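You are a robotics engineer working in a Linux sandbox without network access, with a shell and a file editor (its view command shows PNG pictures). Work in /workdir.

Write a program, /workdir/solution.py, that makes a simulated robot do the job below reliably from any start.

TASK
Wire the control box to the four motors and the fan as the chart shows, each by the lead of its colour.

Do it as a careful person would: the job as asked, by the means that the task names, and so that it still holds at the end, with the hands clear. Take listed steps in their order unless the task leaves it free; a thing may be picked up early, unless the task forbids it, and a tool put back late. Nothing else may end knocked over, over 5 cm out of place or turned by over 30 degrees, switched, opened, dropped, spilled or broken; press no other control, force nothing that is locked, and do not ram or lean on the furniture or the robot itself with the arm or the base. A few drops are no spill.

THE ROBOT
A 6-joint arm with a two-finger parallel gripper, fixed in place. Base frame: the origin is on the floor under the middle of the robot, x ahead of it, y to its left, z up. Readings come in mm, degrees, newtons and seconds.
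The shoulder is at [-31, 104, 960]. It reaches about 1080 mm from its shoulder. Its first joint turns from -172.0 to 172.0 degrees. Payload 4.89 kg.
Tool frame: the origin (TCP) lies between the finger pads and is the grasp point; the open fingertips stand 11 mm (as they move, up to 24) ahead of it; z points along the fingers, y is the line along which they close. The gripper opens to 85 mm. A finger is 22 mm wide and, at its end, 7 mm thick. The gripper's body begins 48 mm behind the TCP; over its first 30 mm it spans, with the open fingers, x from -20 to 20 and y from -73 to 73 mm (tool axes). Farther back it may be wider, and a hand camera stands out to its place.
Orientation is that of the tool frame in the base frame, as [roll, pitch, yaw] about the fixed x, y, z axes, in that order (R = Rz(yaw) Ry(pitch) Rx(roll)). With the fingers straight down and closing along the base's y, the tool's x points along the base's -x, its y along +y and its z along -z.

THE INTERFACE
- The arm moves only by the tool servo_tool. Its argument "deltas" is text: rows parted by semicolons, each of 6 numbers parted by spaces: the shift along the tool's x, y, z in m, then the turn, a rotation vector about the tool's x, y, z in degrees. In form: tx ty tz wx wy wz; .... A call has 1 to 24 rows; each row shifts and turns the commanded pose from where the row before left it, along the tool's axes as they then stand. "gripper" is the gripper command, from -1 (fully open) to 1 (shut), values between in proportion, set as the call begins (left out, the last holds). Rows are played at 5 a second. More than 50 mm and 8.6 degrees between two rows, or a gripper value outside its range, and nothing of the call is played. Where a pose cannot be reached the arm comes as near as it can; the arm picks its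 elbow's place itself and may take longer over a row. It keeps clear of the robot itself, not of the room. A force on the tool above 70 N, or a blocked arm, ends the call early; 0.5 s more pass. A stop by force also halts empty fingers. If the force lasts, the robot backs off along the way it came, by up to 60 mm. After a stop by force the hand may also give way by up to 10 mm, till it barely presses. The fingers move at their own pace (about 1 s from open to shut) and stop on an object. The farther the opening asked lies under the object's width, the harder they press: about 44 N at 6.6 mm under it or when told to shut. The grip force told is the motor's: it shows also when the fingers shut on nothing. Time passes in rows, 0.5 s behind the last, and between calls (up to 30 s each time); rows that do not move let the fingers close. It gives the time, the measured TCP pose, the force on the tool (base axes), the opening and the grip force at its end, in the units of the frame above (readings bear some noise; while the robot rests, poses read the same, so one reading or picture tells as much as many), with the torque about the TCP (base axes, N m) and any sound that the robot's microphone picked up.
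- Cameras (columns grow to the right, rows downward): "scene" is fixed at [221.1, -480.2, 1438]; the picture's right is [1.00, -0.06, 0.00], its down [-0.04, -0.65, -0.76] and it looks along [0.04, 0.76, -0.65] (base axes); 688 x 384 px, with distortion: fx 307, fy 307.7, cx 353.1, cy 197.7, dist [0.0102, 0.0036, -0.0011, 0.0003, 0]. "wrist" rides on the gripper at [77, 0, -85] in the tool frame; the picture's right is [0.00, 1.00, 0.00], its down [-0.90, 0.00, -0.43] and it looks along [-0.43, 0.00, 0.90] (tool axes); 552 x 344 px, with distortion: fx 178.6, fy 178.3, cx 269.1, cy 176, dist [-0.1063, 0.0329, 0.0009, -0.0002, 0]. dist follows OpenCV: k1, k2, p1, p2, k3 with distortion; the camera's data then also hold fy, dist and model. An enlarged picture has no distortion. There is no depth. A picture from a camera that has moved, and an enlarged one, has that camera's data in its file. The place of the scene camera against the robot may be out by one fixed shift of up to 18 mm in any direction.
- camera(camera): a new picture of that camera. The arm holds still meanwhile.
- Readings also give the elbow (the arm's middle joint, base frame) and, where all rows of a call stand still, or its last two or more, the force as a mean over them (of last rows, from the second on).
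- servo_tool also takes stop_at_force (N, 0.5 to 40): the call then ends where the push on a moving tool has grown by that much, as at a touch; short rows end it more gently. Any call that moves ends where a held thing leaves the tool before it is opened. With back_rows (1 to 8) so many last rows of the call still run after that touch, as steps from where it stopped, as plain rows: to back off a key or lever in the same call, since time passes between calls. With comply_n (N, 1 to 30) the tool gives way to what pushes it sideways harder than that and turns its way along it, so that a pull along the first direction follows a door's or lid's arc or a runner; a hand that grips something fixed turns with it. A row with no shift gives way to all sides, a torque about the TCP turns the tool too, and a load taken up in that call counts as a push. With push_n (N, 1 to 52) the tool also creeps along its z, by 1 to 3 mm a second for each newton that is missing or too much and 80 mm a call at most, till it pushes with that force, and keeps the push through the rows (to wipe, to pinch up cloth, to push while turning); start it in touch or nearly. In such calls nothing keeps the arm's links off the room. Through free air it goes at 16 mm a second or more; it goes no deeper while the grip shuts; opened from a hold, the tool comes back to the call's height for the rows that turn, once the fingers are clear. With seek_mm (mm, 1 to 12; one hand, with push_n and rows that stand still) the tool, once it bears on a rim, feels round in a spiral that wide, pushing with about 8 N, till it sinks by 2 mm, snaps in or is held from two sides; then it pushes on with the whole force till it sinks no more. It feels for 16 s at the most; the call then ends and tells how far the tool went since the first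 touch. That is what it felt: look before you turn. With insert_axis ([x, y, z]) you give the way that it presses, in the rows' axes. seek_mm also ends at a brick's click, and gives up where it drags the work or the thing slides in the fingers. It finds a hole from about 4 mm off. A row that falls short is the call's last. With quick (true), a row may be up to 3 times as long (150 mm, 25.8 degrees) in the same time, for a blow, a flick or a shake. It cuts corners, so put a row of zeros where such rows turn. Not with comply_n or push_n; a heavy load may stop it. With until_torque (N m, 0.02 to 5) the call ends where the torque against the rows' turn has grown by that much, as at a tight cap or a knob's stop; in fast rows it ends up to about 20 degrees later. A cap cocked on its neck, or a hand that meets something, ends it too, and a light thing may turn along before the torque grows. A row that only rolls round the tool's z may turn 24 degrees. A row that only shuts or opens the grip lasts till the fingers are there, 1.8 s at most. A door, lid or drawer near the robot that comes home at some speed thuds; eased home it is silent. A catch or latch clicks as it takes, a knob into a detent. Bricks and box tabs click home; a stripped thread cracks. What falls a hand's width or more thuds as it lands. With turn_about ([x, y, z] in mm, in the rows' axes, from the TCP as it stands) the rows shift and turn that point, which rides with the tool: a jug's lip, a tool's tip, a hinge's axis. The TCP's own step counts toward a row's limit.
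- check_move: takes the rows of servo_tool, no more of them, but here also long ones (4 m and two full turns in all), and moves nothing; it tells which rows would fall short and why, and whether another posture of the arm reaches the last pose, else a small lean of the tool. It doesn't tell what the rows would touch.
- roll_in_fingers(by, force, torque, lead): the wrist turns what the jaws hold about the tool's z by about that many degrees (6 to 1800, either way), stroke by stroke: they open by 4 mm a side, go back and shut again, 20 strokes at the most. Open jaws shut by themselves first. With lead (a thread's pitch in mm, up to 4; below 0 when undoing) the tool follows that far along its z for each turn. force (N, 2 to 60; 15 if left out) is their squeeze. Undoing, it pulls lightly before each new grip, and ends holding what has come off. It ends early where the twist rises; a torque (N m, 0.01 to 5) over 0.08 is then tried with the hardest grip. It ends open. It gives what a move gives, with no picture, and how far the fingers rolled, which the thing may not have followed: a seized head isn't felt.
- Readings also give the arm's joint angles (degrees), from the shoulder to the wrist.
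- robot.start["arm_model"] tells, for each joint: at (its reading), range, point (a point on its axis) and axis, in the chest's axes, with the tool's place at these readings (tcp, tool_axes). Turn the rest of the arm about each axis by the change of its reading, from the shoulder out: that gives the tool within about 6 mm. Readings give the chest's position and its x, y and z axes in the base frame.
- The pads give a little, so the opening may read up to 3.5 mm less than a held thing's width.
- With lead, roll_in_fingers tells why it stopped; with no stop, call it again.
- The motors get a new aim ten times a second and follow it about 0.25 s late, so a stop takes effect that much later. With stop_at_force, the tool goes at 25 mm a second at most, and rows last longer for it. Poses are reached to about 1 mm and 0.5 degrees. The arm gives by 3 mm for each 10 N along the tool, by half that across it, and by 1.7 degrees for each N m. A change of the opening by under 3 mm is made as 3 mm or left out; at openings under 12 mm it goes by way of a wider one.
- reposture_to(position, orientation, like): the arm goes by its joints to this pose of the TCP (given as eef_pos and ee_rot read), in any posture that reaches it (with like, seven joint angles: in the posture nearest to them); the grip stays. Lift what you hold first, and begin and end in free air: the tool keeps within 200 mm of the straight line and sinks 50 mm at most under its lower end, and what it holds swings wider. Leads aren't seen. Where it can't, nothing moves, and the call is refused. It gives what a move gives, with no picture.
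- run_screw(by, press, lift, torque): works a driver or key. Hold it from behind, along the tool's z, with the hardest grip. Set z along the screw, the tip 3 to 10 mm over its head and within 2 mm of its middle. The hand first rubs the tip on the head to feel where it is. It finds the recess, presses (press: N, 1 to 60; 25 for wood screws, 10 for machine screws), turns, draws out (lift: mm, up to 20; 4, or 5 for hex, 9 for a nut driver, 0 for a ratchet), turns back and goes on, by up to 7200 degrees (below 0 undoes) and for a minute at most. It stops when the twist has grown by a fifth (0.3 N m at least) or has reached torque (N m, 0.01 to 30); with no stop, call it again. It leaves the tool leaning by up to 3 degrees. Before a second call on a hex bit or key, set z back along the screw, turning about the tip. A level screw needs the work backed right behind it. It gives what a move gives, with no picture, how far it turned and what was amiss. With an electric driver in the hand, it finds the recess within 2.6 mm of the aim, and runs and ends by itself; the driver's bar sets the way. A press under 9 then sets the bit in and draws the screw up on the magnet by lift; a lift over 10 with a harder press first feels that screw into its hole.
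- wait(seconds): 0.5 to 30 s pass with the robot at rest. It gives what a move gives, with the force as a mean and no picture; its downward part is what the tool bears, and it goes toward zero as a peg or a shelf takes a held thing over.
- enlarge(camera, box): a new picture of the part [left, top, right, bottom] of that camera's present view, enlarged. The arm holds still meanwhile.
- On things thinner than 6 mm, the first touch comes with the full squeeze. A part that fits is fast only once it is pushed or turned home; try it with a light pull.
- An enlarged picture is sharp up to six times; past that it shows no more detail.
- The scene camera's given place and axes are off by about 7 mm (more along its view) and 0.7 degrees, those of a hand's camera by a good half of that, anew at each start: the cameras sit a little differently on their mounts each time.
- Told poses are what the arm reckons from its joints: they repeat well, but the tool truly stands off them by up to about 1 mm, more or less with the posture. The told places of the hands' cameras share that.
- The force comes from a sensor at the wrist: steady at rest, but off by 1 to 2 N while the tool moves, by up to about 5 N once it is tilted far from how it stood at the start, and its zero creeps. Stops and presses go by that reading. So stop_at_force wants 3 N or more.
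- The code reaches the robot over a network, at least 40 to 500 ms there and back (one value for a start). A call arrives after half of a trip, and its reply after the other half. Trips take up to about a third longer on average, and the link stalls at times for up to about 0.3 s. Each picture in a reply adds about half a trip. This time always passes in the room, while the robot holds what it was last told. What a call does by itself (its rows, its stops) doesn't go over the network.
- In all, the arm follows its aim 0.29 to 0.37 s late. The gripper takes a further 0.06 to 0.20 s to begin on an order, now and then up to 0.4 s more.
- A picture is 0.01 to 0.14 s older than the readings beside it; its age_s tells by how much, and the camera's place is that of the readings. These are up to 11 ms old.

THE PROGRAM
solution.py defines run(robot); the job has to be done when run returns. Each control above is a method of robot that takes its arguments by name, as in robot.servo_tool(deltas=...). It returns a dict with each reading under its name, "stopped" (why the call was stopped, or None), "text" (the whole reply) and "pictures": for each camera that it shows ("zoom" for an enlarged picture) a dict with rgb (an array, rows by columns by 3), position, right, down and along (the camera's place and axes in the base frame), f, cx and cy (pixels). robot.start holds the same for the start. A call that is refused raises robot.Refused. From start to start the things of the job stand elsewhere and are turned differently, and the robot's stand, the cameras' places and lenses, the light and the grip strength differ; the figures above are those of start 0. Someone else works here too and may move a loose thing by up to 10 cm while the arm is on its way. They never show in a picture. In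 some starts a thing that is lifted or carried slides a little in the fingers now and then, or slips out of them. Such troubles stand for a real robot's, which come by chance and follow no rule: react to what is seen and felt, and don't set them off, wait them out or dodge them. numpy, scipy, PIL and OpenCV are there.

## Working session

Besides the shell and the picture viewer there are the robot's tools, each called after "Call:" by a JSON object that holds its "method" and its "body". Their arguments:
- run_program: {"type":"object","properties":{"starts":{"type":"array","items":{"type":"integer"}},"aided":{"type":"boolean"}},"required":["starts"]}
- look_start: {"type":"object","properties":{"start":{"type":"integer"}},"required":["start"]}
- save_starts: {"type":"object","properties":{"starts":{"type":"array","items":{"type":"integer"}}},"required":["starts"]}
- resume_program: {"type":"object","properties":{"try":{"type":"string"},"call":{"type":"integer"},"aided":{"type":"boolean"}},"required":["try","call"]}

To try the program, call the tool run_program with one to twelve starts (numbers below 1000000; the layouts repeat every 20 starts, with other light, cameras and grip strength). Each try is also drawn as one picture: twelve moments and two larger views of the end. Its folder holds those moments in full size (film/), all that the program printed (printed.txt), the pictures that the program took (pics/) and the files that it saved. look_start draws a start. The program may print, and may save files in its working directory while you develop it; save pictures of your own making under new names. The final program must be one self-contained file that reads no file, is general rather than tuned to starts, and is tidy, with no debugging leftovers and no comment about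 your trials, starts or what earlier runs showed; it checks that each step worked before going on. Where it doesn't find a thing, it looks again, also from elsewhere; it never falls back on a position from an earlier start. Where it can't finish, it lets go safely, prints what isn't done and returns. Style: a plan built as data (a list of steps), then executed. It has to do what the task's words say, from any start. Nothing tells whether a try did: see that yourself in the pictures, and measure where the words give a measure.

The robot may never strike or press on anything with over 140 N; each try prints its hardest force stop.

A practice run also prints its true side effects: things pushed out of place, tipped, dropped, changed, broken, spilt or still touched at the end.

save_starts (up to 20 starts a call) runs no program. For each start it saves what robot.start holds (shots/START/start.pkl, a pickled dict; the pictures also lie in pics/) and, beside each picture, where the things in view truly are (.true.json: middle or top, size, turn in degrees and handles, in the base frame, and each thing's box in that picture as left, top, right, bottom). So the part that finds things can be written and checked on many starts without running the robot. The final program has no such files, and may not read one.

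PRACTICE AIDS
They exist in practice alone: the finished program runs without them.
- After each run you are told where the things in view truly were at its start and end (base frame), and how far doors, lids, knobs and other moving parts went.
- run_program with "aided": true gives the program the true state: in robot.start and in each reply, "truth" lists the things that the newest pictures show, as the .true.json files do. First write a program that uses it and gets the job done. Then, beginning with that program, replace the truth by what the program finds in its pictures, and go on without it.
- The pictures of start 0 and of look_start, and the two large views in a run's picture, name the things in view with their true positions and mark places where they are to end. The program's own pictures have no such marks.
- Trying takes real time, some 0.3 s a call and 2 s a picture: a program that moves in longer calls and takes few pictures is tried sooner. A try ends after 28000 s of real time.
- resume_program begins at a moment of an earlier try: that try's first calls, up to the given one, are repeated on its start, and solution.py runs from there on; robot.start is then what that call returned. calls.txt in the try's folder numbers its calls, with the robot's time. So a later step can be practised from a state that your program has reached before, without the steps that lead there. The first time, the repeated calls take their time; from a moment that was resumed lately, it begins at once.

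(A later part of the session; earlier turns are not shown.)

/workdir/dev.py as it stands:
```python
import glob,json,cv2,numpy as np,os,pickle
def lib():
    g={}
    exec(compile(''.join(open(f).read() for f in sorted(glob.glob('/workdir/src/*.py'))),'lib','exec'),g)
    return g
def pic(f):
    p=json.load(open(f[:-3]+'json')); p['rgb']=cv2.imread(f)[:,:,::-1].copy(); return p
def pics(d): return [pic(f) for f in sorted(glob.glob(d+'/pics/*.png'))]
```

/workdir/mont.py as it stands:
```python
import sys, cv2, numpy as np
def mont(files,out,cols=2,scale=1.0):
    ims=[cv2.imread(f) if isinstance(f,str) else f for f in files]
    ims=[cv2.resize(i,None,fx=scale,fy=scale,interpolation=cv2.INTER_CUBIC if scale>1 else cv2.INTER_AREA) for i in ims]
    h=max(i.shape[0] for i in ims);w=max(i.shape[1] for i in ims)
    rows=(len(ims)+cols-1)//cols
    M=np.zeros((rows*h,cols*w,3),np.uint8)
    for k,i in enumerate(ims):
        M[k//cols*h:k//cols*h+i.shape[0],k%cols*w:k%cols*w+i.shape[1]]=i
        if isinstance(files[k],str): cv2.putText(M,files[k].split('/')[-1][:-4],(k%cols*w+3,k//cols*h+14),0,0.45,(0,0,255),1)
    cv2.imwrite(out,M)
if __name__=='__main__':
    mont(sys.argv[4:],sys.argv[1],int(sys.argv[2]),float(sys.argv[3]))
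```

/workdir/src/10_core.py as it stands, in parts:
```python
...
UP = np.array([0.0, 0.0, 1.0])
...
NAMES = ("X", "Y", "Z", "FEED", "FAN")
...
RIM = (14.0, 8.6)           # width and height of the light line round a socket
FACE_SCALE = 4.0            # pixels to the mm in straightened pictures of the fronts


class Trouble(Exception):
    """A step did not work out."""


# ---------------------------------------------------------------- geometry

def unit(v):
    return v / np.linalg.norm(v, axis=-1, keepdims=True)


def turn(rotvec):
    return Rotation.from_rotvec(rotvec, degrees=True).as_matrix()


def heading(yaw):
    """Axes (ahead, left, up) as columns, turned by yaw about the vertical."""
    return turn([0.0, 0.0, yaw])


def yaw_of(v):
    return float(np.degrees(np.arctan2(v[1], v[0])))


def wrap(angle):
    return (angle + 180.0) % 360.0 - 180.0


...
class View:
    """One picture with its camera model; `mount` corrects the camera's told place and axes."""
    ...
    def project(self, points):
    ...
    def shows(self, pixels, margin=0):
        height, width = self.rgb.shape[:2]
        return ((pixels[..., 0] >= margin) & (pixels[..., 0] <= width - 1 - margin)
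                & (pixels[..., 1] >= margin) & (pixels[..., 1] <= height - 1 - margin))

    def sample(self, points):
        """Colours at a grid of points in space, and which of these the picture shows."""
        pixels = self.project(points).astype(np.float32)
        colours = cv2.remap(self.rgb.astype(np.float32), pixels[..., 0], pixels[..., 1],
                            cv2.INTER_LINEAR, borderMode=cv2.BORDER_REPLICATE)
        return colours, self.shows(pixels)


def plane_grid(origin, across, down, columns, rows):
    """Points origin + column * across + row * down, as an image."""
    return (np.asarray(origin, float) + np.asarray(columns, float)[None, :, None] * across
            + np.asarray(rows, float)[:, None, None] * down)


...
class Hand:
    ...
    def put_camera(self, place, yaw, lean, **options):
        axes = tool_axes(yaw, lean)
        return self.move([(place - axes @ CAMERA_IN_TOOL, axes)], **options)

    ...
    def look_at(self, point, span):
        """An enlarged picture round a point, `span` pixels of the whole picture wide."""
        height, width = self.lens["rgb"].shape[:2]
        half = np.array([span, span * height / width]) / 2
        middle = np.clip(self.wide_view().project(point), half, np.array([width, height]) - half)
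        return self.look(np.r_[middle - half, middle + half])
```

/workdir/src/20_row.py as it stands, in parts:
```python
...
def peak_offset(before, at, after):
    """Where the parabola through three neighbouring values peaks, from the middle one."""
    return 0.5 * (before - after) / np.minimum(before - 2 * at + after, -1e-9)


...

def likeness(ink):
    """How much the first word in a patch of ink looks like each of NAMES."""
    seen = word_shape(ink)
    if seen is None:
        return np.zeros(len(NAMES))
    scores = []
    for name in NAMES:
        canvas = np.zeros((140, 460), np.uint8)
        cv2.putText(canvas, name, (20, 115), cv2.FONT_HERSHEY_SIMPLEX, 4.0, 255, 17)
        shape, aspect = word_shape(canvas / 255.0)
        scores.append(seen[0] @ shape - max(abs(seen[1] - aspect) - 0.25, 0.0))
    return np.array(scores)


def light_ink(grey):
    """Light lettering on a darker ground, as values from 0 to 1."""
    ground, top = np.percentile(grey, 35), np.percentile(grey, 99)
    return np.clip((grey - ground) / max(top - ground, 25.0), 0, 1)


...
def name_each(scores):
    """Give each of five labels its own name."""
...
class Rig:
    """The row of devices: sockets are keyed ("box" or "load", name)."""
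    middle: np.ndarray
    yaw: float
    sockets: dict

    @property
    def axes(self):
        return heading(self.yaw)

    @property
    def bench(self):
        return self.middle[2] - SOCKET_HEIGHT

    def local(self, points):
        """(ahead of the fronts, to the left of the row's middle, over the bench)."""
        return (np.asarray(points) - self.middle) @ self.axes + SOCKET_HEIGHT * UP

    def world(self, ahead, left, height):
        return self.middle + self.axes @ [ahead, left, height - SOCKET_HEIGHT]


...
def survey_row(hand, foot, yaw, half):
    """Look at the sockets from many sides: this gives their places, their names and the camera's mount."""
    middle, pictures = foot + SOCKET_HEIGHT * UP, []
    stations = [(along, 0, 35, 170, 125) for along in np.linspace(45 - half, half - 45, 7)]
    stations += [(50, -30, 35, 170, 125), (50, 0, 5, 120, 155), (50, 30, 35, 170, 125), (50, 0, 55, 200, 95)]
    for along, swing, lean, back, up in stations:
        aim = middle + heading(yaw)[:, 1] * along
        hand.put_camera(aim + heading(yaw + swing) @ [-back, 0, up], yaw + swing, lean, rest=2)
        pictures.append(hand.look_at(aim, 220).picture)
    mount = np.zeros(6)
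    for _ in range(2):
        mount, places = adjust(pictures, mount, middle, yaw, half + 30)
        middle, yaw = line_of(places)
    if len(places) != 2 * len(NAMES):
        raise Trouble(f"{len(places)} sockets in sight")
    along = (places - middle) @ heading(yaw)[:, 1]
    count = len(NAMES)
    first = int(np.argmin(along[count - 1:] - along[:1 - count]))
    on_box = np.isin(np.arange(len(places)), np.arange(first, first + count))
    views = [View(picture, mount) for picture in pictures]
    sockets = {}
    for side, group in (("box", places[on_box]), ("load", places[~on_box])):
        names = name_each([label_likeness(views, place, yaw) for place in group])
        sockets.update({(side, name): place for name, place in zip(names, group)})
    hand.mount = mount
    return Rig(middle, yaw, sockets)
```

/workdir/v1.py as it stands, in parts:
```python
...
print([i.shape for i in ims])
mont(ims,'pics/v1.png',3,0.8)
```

```bash
cd /workdir && python3 - <<'E'
import re
s=open('src/10_core.py').read()
s=s.replace('''FACE_SCALE = 4.0            # pixels to the mm in straightened pictures of the fronts
''','''FACE_SCALE = 4.0            # pixels to the mm in straightened pictures of the fronts

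# The leads. A plug's axes are (towards its metal tip, left, up).
COLOURS = ("red", "green", "blue", "yellow", "black")
BODY = np.array([13.0, 9.0, 8.0])       # half the size of a plug's body
ROUNDING = 1.5                          # of its edges
TIP = 9.0                               # length of its metal tip, and of the boot at its other end
LEAD_LENGTH = 400.0
''')
old=s[s.index('    def sample(self, points):'):s.index('def plane_grid')]
new='''    def sample(self, points, image=None):
        """The picture's colours (or the values of `image`) at points in space, and which of them it shows."""
        pixels = self.project(points)
        return pick(self.rgb if image is None else image, pixels), self.shows(pixels)


def pick(image, pixels):
    """Values of an image between its pixels."""
    at = pixels.reshape(len(pixels), -1, 2).astype(np.float32)
    values = cv2.remap(image.astype(np.float32), at[..., 0], at[..., 1], cv2.INTER_LINEAR,
                       borderMode=cv2.BORDER_REPLICATE)
    return values.reshape(pixels.shape[:-1] + image.shape[2:])


'''
s=s.replace(old,new)
open('src/10_core.py','w').write(s)
s=open('src/20_row.py').read()
s=s.replace('''    yaw: float
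    sockets: dict
''','''    yaw: float
    sockets: dict
    tone: np.ndarray = field(default_factory=lambda: np.full(3, 160.0))     # the bench's colour
''')
s=s.replace('''    hand.mount = mount
    return Rig(middle, yaw, sockets)
''','''    hand.mount = mount
    rig = Rig(middle, yaw, sockets)
    before = plane_grid(rig.world(0, 0, 0), rig.axes[:, 1], rig.axes[:, 0], np.arange(-half, half, 4), np.arange(-70, -30, 4))
    rig.tone = np.median(np.vstack([colours[seen] for colours, seen in (view.sample(before) for view in views)]), axis=0)
    return rig
''')
open('src/20_row.py','w').write(s)
E
cat > src/40_plugs.py <<'E'


# ---------------------------------------------------------------- seeing the leads

def purity(rgb):
    """How purely red, green, blue and yellow each pixel is."""
    r, g, b = np.moveaxis(rgb, -1, 0)
    excess = [r - np.maximum(g, b), g - np.maximum(r, b), b - np.maximum(r, g), np.minimum(r, g) - b]
    return np.stack(excess, -1) / (rgb.max(-1, keepdims=True) + 0.08)


class Sight:
    """A view of the bench with a map for each of COLOURS, above 0 where a lead of that colour shows."""

    def __init__(self, view, rig):
        self.view = view
        self.light = cv2.GaussianBlur((view.rgb / rig.tone).astype(np.float32), (0, 0), 0.7)
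        pure = purity(self.light)
        red, blue = self.light[..., 0], self.light[..., 2]
        ground = ndimage.grey_closing(red, size=int(45 * view.focal[0] / (view.position[2] - rig.bench)))
        shade = (red - np.clip(1.5 * (blue - red), 0, 0.12 * ground)) / (ground + 1e-3)
        black = np.minimum(0.46 - shade, 2 * (0.22 - pure.max(-1)))
        self.maps = dict(zip(COLOURS, [*np.moveaxis(pure - 0.2, -1, 0), black]))

    def cover(self, colour, points):
        """From 0 to 1: how surely the picture shows this colour at the points."""
        values, seen = self.view.sample(points, self.maps[colour])
        return np.clip(0.5 + values / 0.12, 0, 1) * seen


@dataclass
class Plug:
    centre: np.ndarray
    axes: np.ndarray

    @property
    def yaw(self):
        return yaw_of(self.axes[:, 0])

    def local(self, points):
        return (points - self.centre) @ self.axes

    def moved(self, by):
        """Shifted along and turned about its own axes."""
        return Plug(self.centre + self.axes @ by[:3], self.axes @ turn(by[3:]))

    def corners(self):
        return self.centre + np.array(list(itertools.product((-1, 1), repeat=3))) * (BODY - ROUNDING) @ self.axes.T


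def spot_plugs(sights, rig, colour):
    """Places on the bench where a patch of this colour has about a plug's size, the likeliest first."""
    step, spots = 2.0, []
    left, ahead = np.arange(-700, 700, step), np.arange(-330, 40, step)
    grid = plane_grid(rig.world(0, 0, BODY[2]), rig.axes[:, 1], rig.axes[:, 0], left, ahead)
    for sight in sights:
        cover = sight.cover(colour, grid)
        near, round_about = (ndimage.gaussian_filter(cover, size / step) for size in (6.0, 25.0))
        score = near - 2 * np.maximum(round_about - 0.3, 0)
        peaks = (score == ndimage.maximum_filter(score, 11)) & (score > 0.45) & (ahead[:, None] < -10)
        peaks &= sight.view.shows(sight.view.project(grid), margin=12)
        spots += [(score[i, j], grid[i, j]) for i, j in zip(*np.nonzero(peaks))]
    places = []
    for _, place in sorted(spots, key=lambda spot: -spot[0]):
        if all(np.linalg.norm(place - other) > 16 for other in places):
            places.append(place)
    return places


def rough_plug(sights, colour, spot):
    """The plug near a spot, from the ground plan that all pictures allow at its foot, middle and top."""
    span = np.arange(-40.0, 41.0)
    grid = plane_grid(spot, np.array([1.0, 0, 0]), np.array([0, 1.0, 0]), span, span)
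    covers = np.array([sight.cover(colour, grid + rise * UP) for sight in sights for rise in (-5.0, 0.0, 6.0)])
    plan = np.clip(4 * covers.mean(0) - 3, 0, 1).astype(np.float32)
    offsets = (grid - spot)[20:-20, 20:-20]
    close = np.linalg.norm(grid - spot, axis=-1) < 14
    best = (0.0, None, None)
    for yaw in np.arange(0.0, 180.0, 4.0):
        outside = (np.abs(offsets @ heading(yaw)) - BODY)[..., :2].max(-1)
        body, ring = np.clip(0.5 - outside, 0, 1), (outside > 0.5) & (outside < 4)
        score = cv2.filter2D(plan, -1, (body / body.sum() - 0.5 * ring / ring.sum()).astype(np.float32)) * close
        if score.max() > best[0]:
            best = (score.max(), grid[np.unravel_index(np.argmax(score), score.shape)], yaw)
    score, centre, yaw = best
    if score < 0.45:
        return None

    def shine(yaw):
        axes = heading(yaw)
        end = plane_grid(centre + 2 * UP, axes[:, 0], axes[:, 1], BODY[0] + np.arange(2.0, TIP), np.arange(-2.0, 3.0))
        return sum(sight.view.sample(end, sight.light.min(-1))[0].mean() for sight in sights)

    return Plug(centre, heading(max((yaw, yaw + 180.0), key=shine)))


def outline_marks(view, image, plug, reach):
    """Where `image` falls off most steeply across the plug's outline, within `reach` of it.

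    Each mark is: the corners that the edge joins, the share of the way, outward normal, pixel, weight.
    """
    corners = view.project(plug.corners())
    scale = view.focal[0] / np.linalg.norm(plug.centre - view.position)
    ring = cv2.convexHull(corners.astype(np.float32), returnPoints=False).ravel()
    steps = np.arange(-reach * scale - 2, reach * scale + 2, 0.5)
    marks = []
    for a, b in zip(ring, np.roll(ring, -1)):
        edge = corners[b] - corners[a]
        normal = unit(np.array([edge[1], -edge[0]]))
        normal *= np.sign(normal @ (corners[a] - corners.mean(0)))
        for share in np.linspace(0, 1, int(np.linalg.norm(edge) / scale / 1.5) + 2)[1:-1]:
            line = corners[a] + share * edge + (steps + ROUNDING * scale)[:, None] * normal
            fall = -ndimage.gaussian_filter1d(pick(image, line), 2.0, order=1, mode="nearest")
            k = int(np.argmax(fall[2:-2])) + 2
            if fall[k] > 0.012 and fall[k] >= fall[k - 1:k + 2].max() and view.shows(line[k]):
                pixel = line[k] + normal * (0.5 * peak_offset(*fall[k - 1:k + 2]) - ROUNDING * scale)
                marks.append((a, b, share, normal / scale, pixel, min(fall[k] / 0.03, 1.0)))
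    return marks


def fit_plug(maps, guess, leeway, reaches=(3.0, 2.0, 1.2)):
    """Fit a plug to its outline in (view, image) pairs; also gives how many marks of each picture agree."""
    change, agreeing = np.zeros(6), 0.0
    for reach in reaches:
        marks = [(view, outline_marks(view, image, guess.moved(change), reach)) for view, image in maps]
        marks = [(view, [np.array(column) for column in zip(*found)]) for view, found in marks if found]
        if not marks:
            return guess, 0.0

        def misses(x):
            corners, parts = guess.moved(x).corners(), [x / leeway]
            for view, (a, b, share, normal, pixel, weight) in marks:
                at = view.project(corners)
                parts.append(weight * ((at[a] + share[:, None] * (at[b] - at[a]) - pixel) * normal).sum(-1))
            return np.concatenate(parts)

        fit = least_squares(misses, change, loss="cauchy", f_scale=reach / 3)
        change, agreeing = fit.x, np.sum(np.abs(fit.fun[6:]) < 0.6) / len(maps)
    return guess.moved(change), agreeing


def find_plug(sights, colour, spot):
    rough = rough_plug(sights, colour, spot)
    if rough is None:
        return None
    plug, agreeing = fit_plug([(s.view, s.maps[colour]) for s in sights], rough, np.array([9, 9, 4, 8, 8, 30.0]))
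    return plug if agreeing > 18 else None


def raised_points(sights, rig, plug):
    """Points near a plug, and over the height of a cable that lies flat, where all pictures show a lead."""
    span = np.arange(-80.0, 81.0, 2.0)
    foot = np.r_[plug.centre[:2], rig.bench]
    level = plane_grid(foot, np.array([1.0, 0, 0]), np.array([0, 1.0, 0]), span, span)
    points = level + np.arange(10.0, 52.0, 2.0)[:, None, None, None] * UP
    solid = np.zeros(points.shape[:-1], bool)
    for colour in COLOURS:
        solid |= np.min([sight.cover(colour, points) for sight in sights], axis=0) > 0.8
    points = points[solid]
    local = plug.local(points)
    own = (np.abs(local) < BODY + [2.5, 3.0, 9.0]).all(-1) & (np.abs(local[:, 1]) + local[:, 2] < 99)
    return points, own
E
cat > t_plug.py <<'E'
from dev import *
import time
from mont import mont
globals().update(lib())
np.set_printoptions(precision=1,suppress=True,linewidth=200)
def load(d):
    mount,mid,yaw,socks,data,chart,seats=pickle.load(open(d+'/out.pkl','rb'))
    rig=Rig(mid,yaw,socks)
    v=View(data[0]['over'],mount)
    g=plane_grid(rig.world(0,136,0),rig.axes[:,1],rig.axes[:,0],np.arange(-200,200,4),np.arange(-70,-30,4))
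    c,seen=v.sample(g); rig.tone=np.median(c[seen],0)
    return mount,rig,data,chart,seats
if __name__=='__main__':
  for d in sorted(glob.glob('runs/01[12]_start*')):
    mount,rig,data,chart,seats=load(d); print(d)
    for r in data:
        t=r['truth']; c=np.array(t['centre']); t0=time.time()
        sp=spot_plugs([Sight(View(r['over'],mount),rig)],rig,r['col'])
        ds=[np.linalg.norm((p-c)[:2]) for p in sp]
        spot=sp[int(np.argmin(ds))] if sp and min(ds)<20 else np.r_[c[:2],rig.bench+8]
        S=[Sight(View(p,mount),rig) for p in r['views']]
        ro=rough_plug(S,r['col'],spot)
        if ro is None: print('  ',r['col'],np.round(ds),'NO ROUGH'); continue
        p,ag=fit_plug([(s.view,s.maps[r['col']]) for s in S],ro,np.array([9,9,4,8,8,30.]))
        print('  ',r['col'][:3],np.round(ds),'rough',(ro.centre-c)[:2],round(wrap(ro.yaw-t['yaw']-90)),'fit',p.centre-c,round(wrap(p.yaw-t['yaw']-90),1),np.degrees(p.axes[2,:2]),t['tilt'],round(ag),round(time.time()-t0,1))
E
python3 t_plug.py
```

```text
runs/011_start10
   gre [77.  2.] rough [-0.4  1.5] 1 fit [-0.9  1.1  0.3] -0.4 [ 1.1 -0.1] 90 54 0.4
   gre [2.] rough [-0.4  0.5] 0 fit [-0.5  0.6 -0.1] 0.4 [1. 3.] 90 52 0.3
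   red [76.  2.] rough [-0.4  1.5] 1 fit [-0.4  1.1  0.2] -0.3 [ 0.5 -0. ] 90 54 0.3
   red [1.] rough [-0.4  0.5] -1 fit [-0.5  0.6  0.2] -0.0 [-0.9 -0.7] 90 51 0.3
   blu [ 2. 77.] rough [-0.4  0.5] 2 fit [-0.8  0.1  0.3] -0.4 [ 0.7 -3.7] 90 52 0.3
   blu [2.] rough [-0.4  1.5] 0 fit [-0.5  1.  -0. ] -0.9 [ 1.2 -3.8] 90 54 0.3
   yel [74.  3.] rough [-0.4  1.5] -3 fit [-0.6  0.9  0.4] 0.3 [1.4 0.8] 90 51 0.3
   yel [2.] rough [-0.3  0.5] -2 fit [-0.6  0.9  0.2] 0.1 [-0.1  2.4] 90 48 0.3
   bla [ 75.   2. 176.] rough [-0.3  1.5] 0 fit [-0.6  0.9  0.1] -0.4 [ 1.2 -1.4] 90 51 0.3
   bla [2.] rough [-0.3  1.5] 2 fit [-0.1  0.8  0.4] 0.8 [-1.6 -1.1] 90 50 0.3
runs/011_start14
   gre [76.  2.] rough [ 0.3 -0.7] -2 fit [ 0.4 -1.2  0.8] -0.1 [1.5 1.1] 90 47 0.3
   gre [2.] rough [ 0.2 -1.7] 2 fit [ 0.1 -1.   1.1] 0.8 [-0.3  3.5] 90 51 0.3
   red [ 95.   2. 194.] rough [ 0.3 -0.8] 0 fit [-0.1 -1.2  1.2] 0.1 [-1.1  0.7] 90 52 0.3
   red [253.   3.] rough [-0.5 -0.6] -2 fit [-0.4 -1.   0.8] 0.1 [1.3 0.1] 90 54 0.3
   blu [ 4. 76.] rough [ 0.6 -0.7] 1 fit [ 0.1 -0.5  0.9] -0.2 [-0.5 -2.9] 90 54 0.3
   blu [  5. 229.] rough [ 0.7 -0.6] 1 fit [ 0.3 -0.9  1.4] 0.4 [-0.5 -0.9] 90 49 0.3
   yel [ 2. 38.] rough [ 0.7 -0.8] -1 fit [-0.  -0.9  1.5] -1.8 [ 2.2 -1.1] 89 48 0.3
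   bla [77.  1.] rough [-0.2 -0.8] -1 fit [-0.6 -1.   0.9] -0.4 [-1.1  1.1] 90 54 0.3
   bla [1.] rough [-0.1  0.2] 0 fit [ 0.1 -1.   1.1] 0.2 [-1.2 -0.6] 90 48 0.3
runs/011_start18
   gre [77.  4.] rough [0.6 0.1] 0 fit [0.6 0.3 0.2] -0.4 [ 1.2 -0.2] 90 52 0.3
   gre [4.] rough [0.7 1.2] 1 fit [0.3 0.7 0.3] 0.3 [-0.2 -0.7] 90 45 0.3
   red [77.  1.] rough [1.6 1.1] -1 fit [1.1 0.8 0.2] -0.1 [ 0.9 -0.2] 90 55 0.3
   red [2.] rough [0.6 0.1] -2 fit [0.3 0.8 0.8] 0.0 [0.3 0.5] 90 48 0.3
   blu [ 4. 75.] rough [1.7 0.1] 2 fit [1.1 0.2 0.4] -0.1 [ 0.9 -3.8] 90 55 0.3
   blu [  3. 162.] rough [0.7 0.1] 2 fit [0.6 0.1 0.1] -0.5 [-0.5 -3.3] 90 51 0.3
   yel [86.  4.] rough [1.7 1.1] -4 fit [1.  0.4 0.2] 0.1 [-0.7  1. ] 90 41 0.3
   yel [2.] rough [0.8 0.1] -2 fit [0.4 0.6 0.6] 0.2 [1.  2.7] 90 52 0.3
   bla [ 2. 75.] rough [0.8 1.2] 1 fit [0.7 0.6 0.1] 0.5 [-0.5  1.3] 90 44 0.3
runs/011_start3
   gre [78.  2.] rough [-0.5  1.3] 0 fit [-0.8  1.2  0.6] 0.2 [ 1.1 -0.6] 90 55 0.3
   gre [3.] rough [-0.5  1.3] 2 fit [-0.5  1.1  0.6] 0.4 [0.8 0.6] 90 50 0.3
   red [77.  1.] rough [-0.5  1.2] 2 fit [-0.7  0.9  0.5] 0.7 [ 0.3 -0.2] 90 55 0.3
   red [1.] rough [0.5 1.2] -1 fit [-0.   1.   0.6] -0.9 [-1.9 -1.6] 90 54 0.3
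   blu [79.  1.] rough [0.6 1.2] 0 fit [0.1 1.4 0.3] 0.3 [0.7 3.4] 90 55 0.3
   blu [2.] rough [-0.4  0.3] 0 fit [-0.5  0.5  0.7] -1.0 [ 0.3 -1.7] 90 57 0.4
   yel [ 1. 77.] rough [-0.3  1.3] -1 fit [-0.7  1.1  0.7] -0.8 [ 1.  -4.4] 90 48 0.6
   yel [  2. 145. 146.] rough [0.7 1.2] 2 fit [0.4 1.2 0.4] -0.4 [ 0.2 -3.7] 90 47 0.3
   bla [75.  1.] rough [-0.2  0.2] 0 fit [-0.4  0.5  0.5] -0.4 [-0.  -0.6] 90 51 0.3
   bla [1.] rough [0.8 1.3] 2 fit [-0.   1.2  0.2] -0.8 [ 1.3 -0.8] 90 48 0.3
runs/011_start8
   gre [ 1. 76.] rough [ 0.5 -0.2] 1 fit [0.1 0.2 1. ] -0.5 [0.8 0.8] 90 49 0.3
   gre [1.] rough [ 0.5 -1.2] 0 fit [ 0.1 -0.5  1.3] -0.2 [0.5 2.2] 90 50 0.3
   red [76.  2.] rough [ 0.5 -0.2] 0 fit [ 0.2 -0.8  0.8] 0.0 [ 0.2 -0. ] 90 49 0.4
   red [242.] NO ROUGH
   blu [76.  3.] rough [-0.4 -0.1] -1 fit [-0.3 -0.3  1.2] 0.0 [ 0.7 -3. ] 90 51 0.3
   blu [2.] rough [ 0.5 -0.2] -2 fit [-0.1 -0.7  1. ] -0.5 [ 1.8 -3. ] 90 43 0.3
   yel [77.  2. 95.] rough [ 0.6 -1.2] -4 fit [-0.3 -0.7  1.1] -0.6 [ 2.4 -4.9] 90 49 0.3
   yel [  4. 183.] rough [-0.4 -0.2] 0 fit [-0.2 -0.5  0.9] 1.0 [0.5 3.6] 90 52 0.3
   bla [84.  1.] rough [-0.4 -0.2] -2 fit [-0.  -0.5  0.6] -0.3 [0.4 0.8] 90 53 0.3
   bla [1.] rough [0.6 0.8] -2 fit [0.3 0.  0.9] -0.6 [ 0.8 -1.8] 90 52 0.3
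runs/012_start14
   gre [76.  2.] rough [ 0.4 -0.8] -2 fit [ 0.5 -1.2  1. ] -0.1 [1.8 1. ] 90 48 0.3
   gre [2.] rough [ 0.3 -0.8] -1 fit [-0.2 -0.8  1.4] 0.3 [-0.9  1.7] 90 52 0.3
   red [99.  0.] rough [ 0.4 -0.9] 0 fit [ 0.1 -0.6  1.3] 0.3 [1.3 0.4] 89 48 0.3
   red [1.] rough [ 0.2 -0.9] 0 fit [-0.1 -0.9  0.9] 0.5 [0.5 0.2] 90 52 0.3
   blu [ 2. 75.] rough [ 0.7 -0.8] 1 fit [ 0.4 -0.5  0.9] -0.3 [-0.4 -3.3] 90 51 0.3
   blu [2.] rough [ 0.6 -0.9] 0 fit [-0.2 -1.   1.3] 0.5 [0.6 0.9] 90 47 0.3
   yel [ 3. 42.] rough [-0.1 -0.9] 2 fit [-0.5 -0.8  1.8] -0.4 [0.3 0. ] 88 44 0.3
   yel [  1. 165.] rough [-0.   0.1] 1 fit [-0.2 -0.2  1.1] -1.4 [2.7 0.4] 90 49 0.3
   bla [77.  1.] rough [-1. -1.] -1 fit [-0.4 -1.   0.6] 0.1 [1.5 2. ] 90 52 0.3
   bla [1.] rough [0.1 0.1] -1 fit [-0.1 -1.   1.2] 0.0 [-0.3 -1.5] 90 52 0.3
```

```bash
cd /workdir && cat > src/30_chart.py <<'E'


# ---------------------------------------------------------------- the chart

def purity(rgb):
    """How purely red, green, blue and yellow each pixel is."""
    r, g, b = np.moveaxis(rgb, -1, 0)
    excess = [r - np.maximum(g, b), g - np.maximum(r, b), b - np.maximum(r, g), np.minimum(r, g) - b]
    return np.stack(excess, -1) / (rgb.max(-1, keepdims=True) + 0.08)


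def chart_lines(view, rig):
    """The left and right ends of the chart's four bright lines, on an upright plane behind the devices."""
    grid = plane_grid(rig.world(240, 0, 0), -rig.axes[:, 1], -UP, np.arange(-450.0, 450.0), np.arange(-300.0, 0.0))
    colours, seen = view.sample(grid)
    lines = []
    for pure in np.moveaxis(purity(colours / rig.tone), -1, 0):
        patches, _ = ndimage.label((pure > 0.2) & seen, np.ones((3, 3)))
        found = [(across.stop - across.start, k + 1) for k, (down, across) in enumerate(ndimage.find_objects(patches))
                 if across.stop - across.start > max(80, 3.5 * (down.stop - down.start))]
        if not found:
            return None
        rows, columns = np.nonzero(patches == max(found)[1])
        slope = np.polyfit(columns, rows, 1)
        lines.append([grid[int(round(np.polyval(slope, end))), end] for end in (columns.min(), columns.max())])
    return np.array(lines)


def chart_rows(view, rig, lines):
    """For each of COLOURS, how much the labels at the two ends of its line look like each of NAMES."""
    heights = lines[:, :, 2].mean(1)
    rows = np.round((heights.max() - heights) / np.diff(np.sort(heights)).min())
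    if rows.max() >= len(COLOURS):
        return None
    on_chart = np.array([(end, row) for row in rows for end in (0.0, 1.0)])
    to_picture, _ = cv2.findHomography(on_chart, view.project(lines).reshape(-1, 2))

    def patch(row, start, stop, half_height):
        at = np.stack(np.meshgrid(np.arange(start, stop, 1 / 400), row + np.arange(-half_height, half_height, 1 / 105)), -1)
        return pick(view.rgb, cv2.perspectiveTransform(at, to_picture)).mean(-1)

    def line_darkness(row):
        return np.min(np.ptp(patch(row, 0.15, 0.85, 0.2), axis=0))

    black = max((row for row in np.arange(rows.max() - len(COLOURS) + 1, len(COLOURS)) if row not in rows),
                key=line_darkness)
    return np.array([[likeness(light_ink(patch(row, start, stop, 0.3))) for start, stop in ((-0.44, -0.03), (1.02, 1.62))]
                     for row in [*rows, black]])


def read_chart(hand, rig):
    """For each colour of lead, the socket on the box and the socket of the load that it joins."""
    scores, left = [], 0.0
    for back, side, height, lean in ((-200, 0, 380, 42), (-150, 0, 400, 35), (-200, 120, 380, 42), (-200, -120, 380, 42)):
        hand.put_camera(rig.world(back, left + side, height), rig.yaw, lean, rest=2)
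        lines = chart_lines(hand.look_at(rig.world(240, left, 140), 330), rig)
        if lines is None:
            continue
        left = rig.local(lines)[..., 1].mean()
        view = hand.look_at(lines.mean((0, 1)), 170)
        lines = chart_lines(view, rig)
        rows = None if lines is None else chart_rows(view, rig, lines)
        scores += [] if rows is None else [rows]
        if len(scores) >= 2:
            try:
                on_box, on_load = (name_each(end) for end in np.moveaxis(np.mean(scores, axis=0), 1, 0))
            except Trouble:
                continue
            return {colour: [("box", a), ("load", b)] for colour, a, b in zip(COLOURS, on_box, on_load)}
    raise Trouble("the chart can't be read")
E
python3 - <<'E'
s=open('/workdir/src/40_plugs.py').read()
a=s.index('def purity'); b=s.index('class Sight')
open('/workdir/src/40_plugs.py','w').write(s[:a]+s[b:])
E
cat > t_chart.py <<'E'
from t_plug import *
import dev
G=dev.lib(); ims=[]
_l=G['likeness']
def lk(ink):
    ims.append(np.repeat((ink*255).astype(np.uint8)[...,None],3,-1)); return _l(ink)
G['likeness']=lk
np.set_printoptions(precision=2)
for d in sorted(glob.glob('runs/011_start*')):
    mount,rig,data,chart,seats=load(d)
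    for p in chart[:1]:
        v=View(p,mount); L=G['chart_lines'](v,rig)
        if L is None: print(d,'no lines'); continue
        sc=G['chart_rows'](v,rig,L)
        for e in (0,1):
            s=sc[:,e]; print(d,rig.local(L)[:,e,1:].round().ravel(),[NAMES[k] for k in s.argmax(1)],np.diag(s),(s-np.eye(5)*9).max(1))
mont(ims,'pics/v4.png',10,0.55)
mount,rig,data,chart,seats=load('runs/011_start8'); r=data[3]; print(r['truth'])
mont([np.ascontiguousarray(p['rgb'][::-1,::-1,::-1]) for p in [r['over']]+r['views']],'pics/v1.png',2,0.8)
E
python3 t_chart.py
```

```text
runs/011_start10 [-19. 187. -20. 146. -18. 101. -20.  53.] ['X', 'Y', 'Z', 'FEED', 'FAN'] [0.79 0.91 0.95 0.88 0.87] [ 0.43  0.42  0.35 -0.02  0.1 ]
runs/011_start10 [-192.  186. -199.  144. -209.   99. -217.   50.] ['X', 'Y', 'FEED', 'FEED', 'FEED'] [ 0.96  0.94 -1.66 -0.23 -0.13] [ 0.43  0.45 -0.11 -0.29  0.07]
runs/011_start14 [ 63. 190.  68. 150.  77. 107.  82.  59.] ['X', 'Y', 'Z', 'FEED', 'FAN'] [0.87 0.95 0.93 0.93 0.82] [ 0.43  0.44  0.34 -0.09  0.1 ]
runs/011_start14 [-108.  183. -110.  140. -114.   94. -114.   44.] ['X', 'Y', 'Z', 'FEED', 'FEED'] [0.95 0.96 0.96 0.91 0.07] [ 0.41  0.47  0.4  -0.04  0.17]
runs/011_start18 [219. 189. 226. 147. 237. 102. 244.  53.] ['X', 'Y', 'Z', 'FEED', 'FAN'] [0.86 0.92 0.92 0.91 0.84] [ 0.44  0.41  0.34 -0.03  0.09]
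runs/011_start18 [ 47. 192.  48. 152.  46. 108.  48.  61.] ['X', 'Y', 'Z', 'FEED', 'FAN'] [0.95 0.93 0.91 0.71 0.88] [0.43 0.46 0.42 0.07 0.08]
runs/011_start3 [160. 187. 169. 145. 181. 100. 191.  51.] ['X', 'Y', 'Z', 'FEED', 'FAN'] [0.86 0.93 0.92 0.93 0.83] [ 0.44  0.43  0.32 -0.09  0.1 ]
runs/011_start3 [-12. 181. -10. 137. -10.  90.  -6.  38.] ['X', 'Y', 'Z', 'FEED', 'FAN'] [0.97 0.96 0.94 0.87 0.85] [0.4  0.46 0.36 0.02 0.14]
runs/011_start8 [ -0. 187.   3. 146.   9. 101.  11.  52.] ['X', 'Y', 'Z', 'FEED', 'FAN'] [0.79 0.94 0.95 0.93 0.85] [ 0.42  0.43  0.33 -0.1   0.1 ]
runs/011_start8 [-178.  180. -183.  136. -191.   88. -196.   35.] ['X', 'Y', 'FEED', 'FEED', 'Z'] [ 0.97  0.94 -1.63 -0.24 -2.26] [ 0.42  0.45 -0.08 -0.25 -0.71]
{'name': 'red plug', 'centre': [844.0, 174.0, 777.0], 'size': [18.0, 16.0, 44.0], 'yaw': -90.0, 'tilt': 86, 'foot_top_z': [768.0, 787.0]}
```

View /workdir/pics/v4.png

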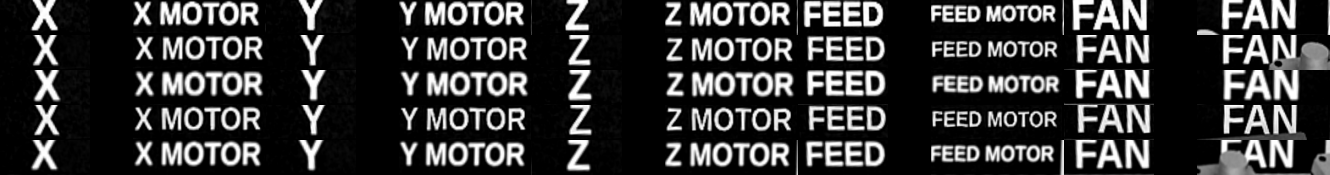

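View /workdir/pics/v1.png

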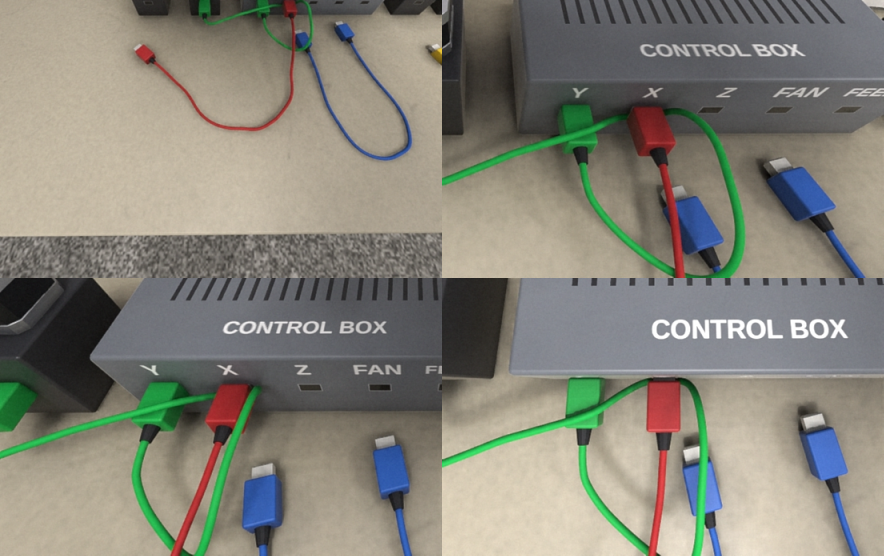

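```bash
cd /workdir && python3 - <<'E'
s=open('src/30_chart.py').read()
s=s.replace('''    black = max((row''','''    def label(row, start, stop):
        ink = light_ink(patch(row, start, stop, 0.42))
        parts, _ = ndimage.label(ink > 0.5)
        rim = np.r_[parts[0], parts[-1], parts[:, 0], parts[:, -1]]
        letters = (np.bincount(parts.ravel())[parts] > 80) & (parts > 0) & ~np.isin(parts, rim)
        return likeness(ink * ndimage.binary_dilation(letters, iterations=2))

    black = max((row''')
s=s.replace('''    return np.array([[likeness(light_ink(patch(row, start, stop, 0.3))) for start, stop in ((-0.44, -0.03), (1.02, 1.62))]
                     for row in [*rows, black]])
''','''    return np.array([[label(row, -0.52, -0.01), label(row, 1.0, 1.72)] for row in [*rows, black]])
''')
s=s.replace("np.moveaxis(np.mean(scores, axis=0), 1, 0)","np.moveaxis(np.max(scores, axis=0), 1, 0)")
open('src/30_chart.py','w').write(s)
s=open('src/20_row.py').read()
s=s.replace("np.percentile(grey, 35), np.percentile(grey, 99)","np.percentile(grey, 25), np.percentile(grey, 99)")
open('src/20_row.py','w').write(s)
E
python3 t_chart.py | head -10
```

```text
runs/011_start10 [-19. 187. -20. 146. -18. 101. -20.  53.] ['X', 'Y', 'Z', 'FEED', 'FAN'] [0.92 0.94 0.99 0.89 0.89] [ 0.44  0.45  0.37 -0.05  0.05]
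runs/011_start10 [-192.  186. -199.  144. -209.   99. -217.   50.] ['X', 'Y', 'Z', 'FEED', 'FAN'] [0.97 0.95 0.92 0.85 0.9 ] [0.43 0.46 0.41 0.04 0.09]
runs/011_start14 [ 63. 190.  68. 150.  77. 107.  82.  59.] ['X', 'Y', 'Z', 'FEED', 'FAN'] [0.95 0.97 0.97 0.91 0.87] [ 0.43  0.45  0.38 -0.1   0.11]
runs/011_start14 [-108.  183. -110.  140. -114.   94. -114.   44.] ['X', 'Y', 'Z', 'FEED', 'FAN'] [0.97 0.96 0.96 0.86 0.12] [ 0.42  0.46  0.38 -0.01 -0.36]
runs/011_start18 [219. 189. 226. 147. 237. 102. 244.  53.] ['X', 'Y', 'Z', 'FEED', 'FAN'] [0.94 0.95 0.98 0.92 0.9 ] [ 0.42  0.45  0.37 -0.06  0.09]
runs/011_start18 [ 47. 192.  48. 152.  46. 108.  48.  61.] ['X', 'Y', 'Z', 'FEED', 'FAN'] [0.96 0.94 0.9  0.78 0.9 ] [0.43 0.48 0.4  0.   0.07]
runs/011_start3 [160. 187. 169. 145. 181. 100. 191.  51.] ['X', 'Y', 'Z', 'FEED', 'FAN'] [0.94 0.94 0.97 0.94 0.88] [ 0.44  0.45  0.34 -0.08  0.11]
runs/011_start3 [-12. 181. -10. 137. -10.  90.  -6.  38.] ['X', 'Y', 'Z', 'FEED', 'FAN'] [0.98 0.97 0.92 0.91 0.88] [ 0.4   0.46  0.39 -0.03  0.12]
runs/011_start8 [ -0. 187.   3. 146.   9. 101.  11.  52.] ['X', 'Y', 'Z', 'FEED', 'FAN'] [0.96 0.96 0.98 0.92 0.88] [ 0.42  0.46  0.34 -0.08  0.09]
runs/011_start8 [-178.  180. -183.  136. -191.   88. -196.   35.] ['X', 'Y', 'Z', 'FEED', 'X'] [ 0.96  0.95  0.96  0.85 -0.67] [ 0.42  0.47  0.36 -0.02  0.19]
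```

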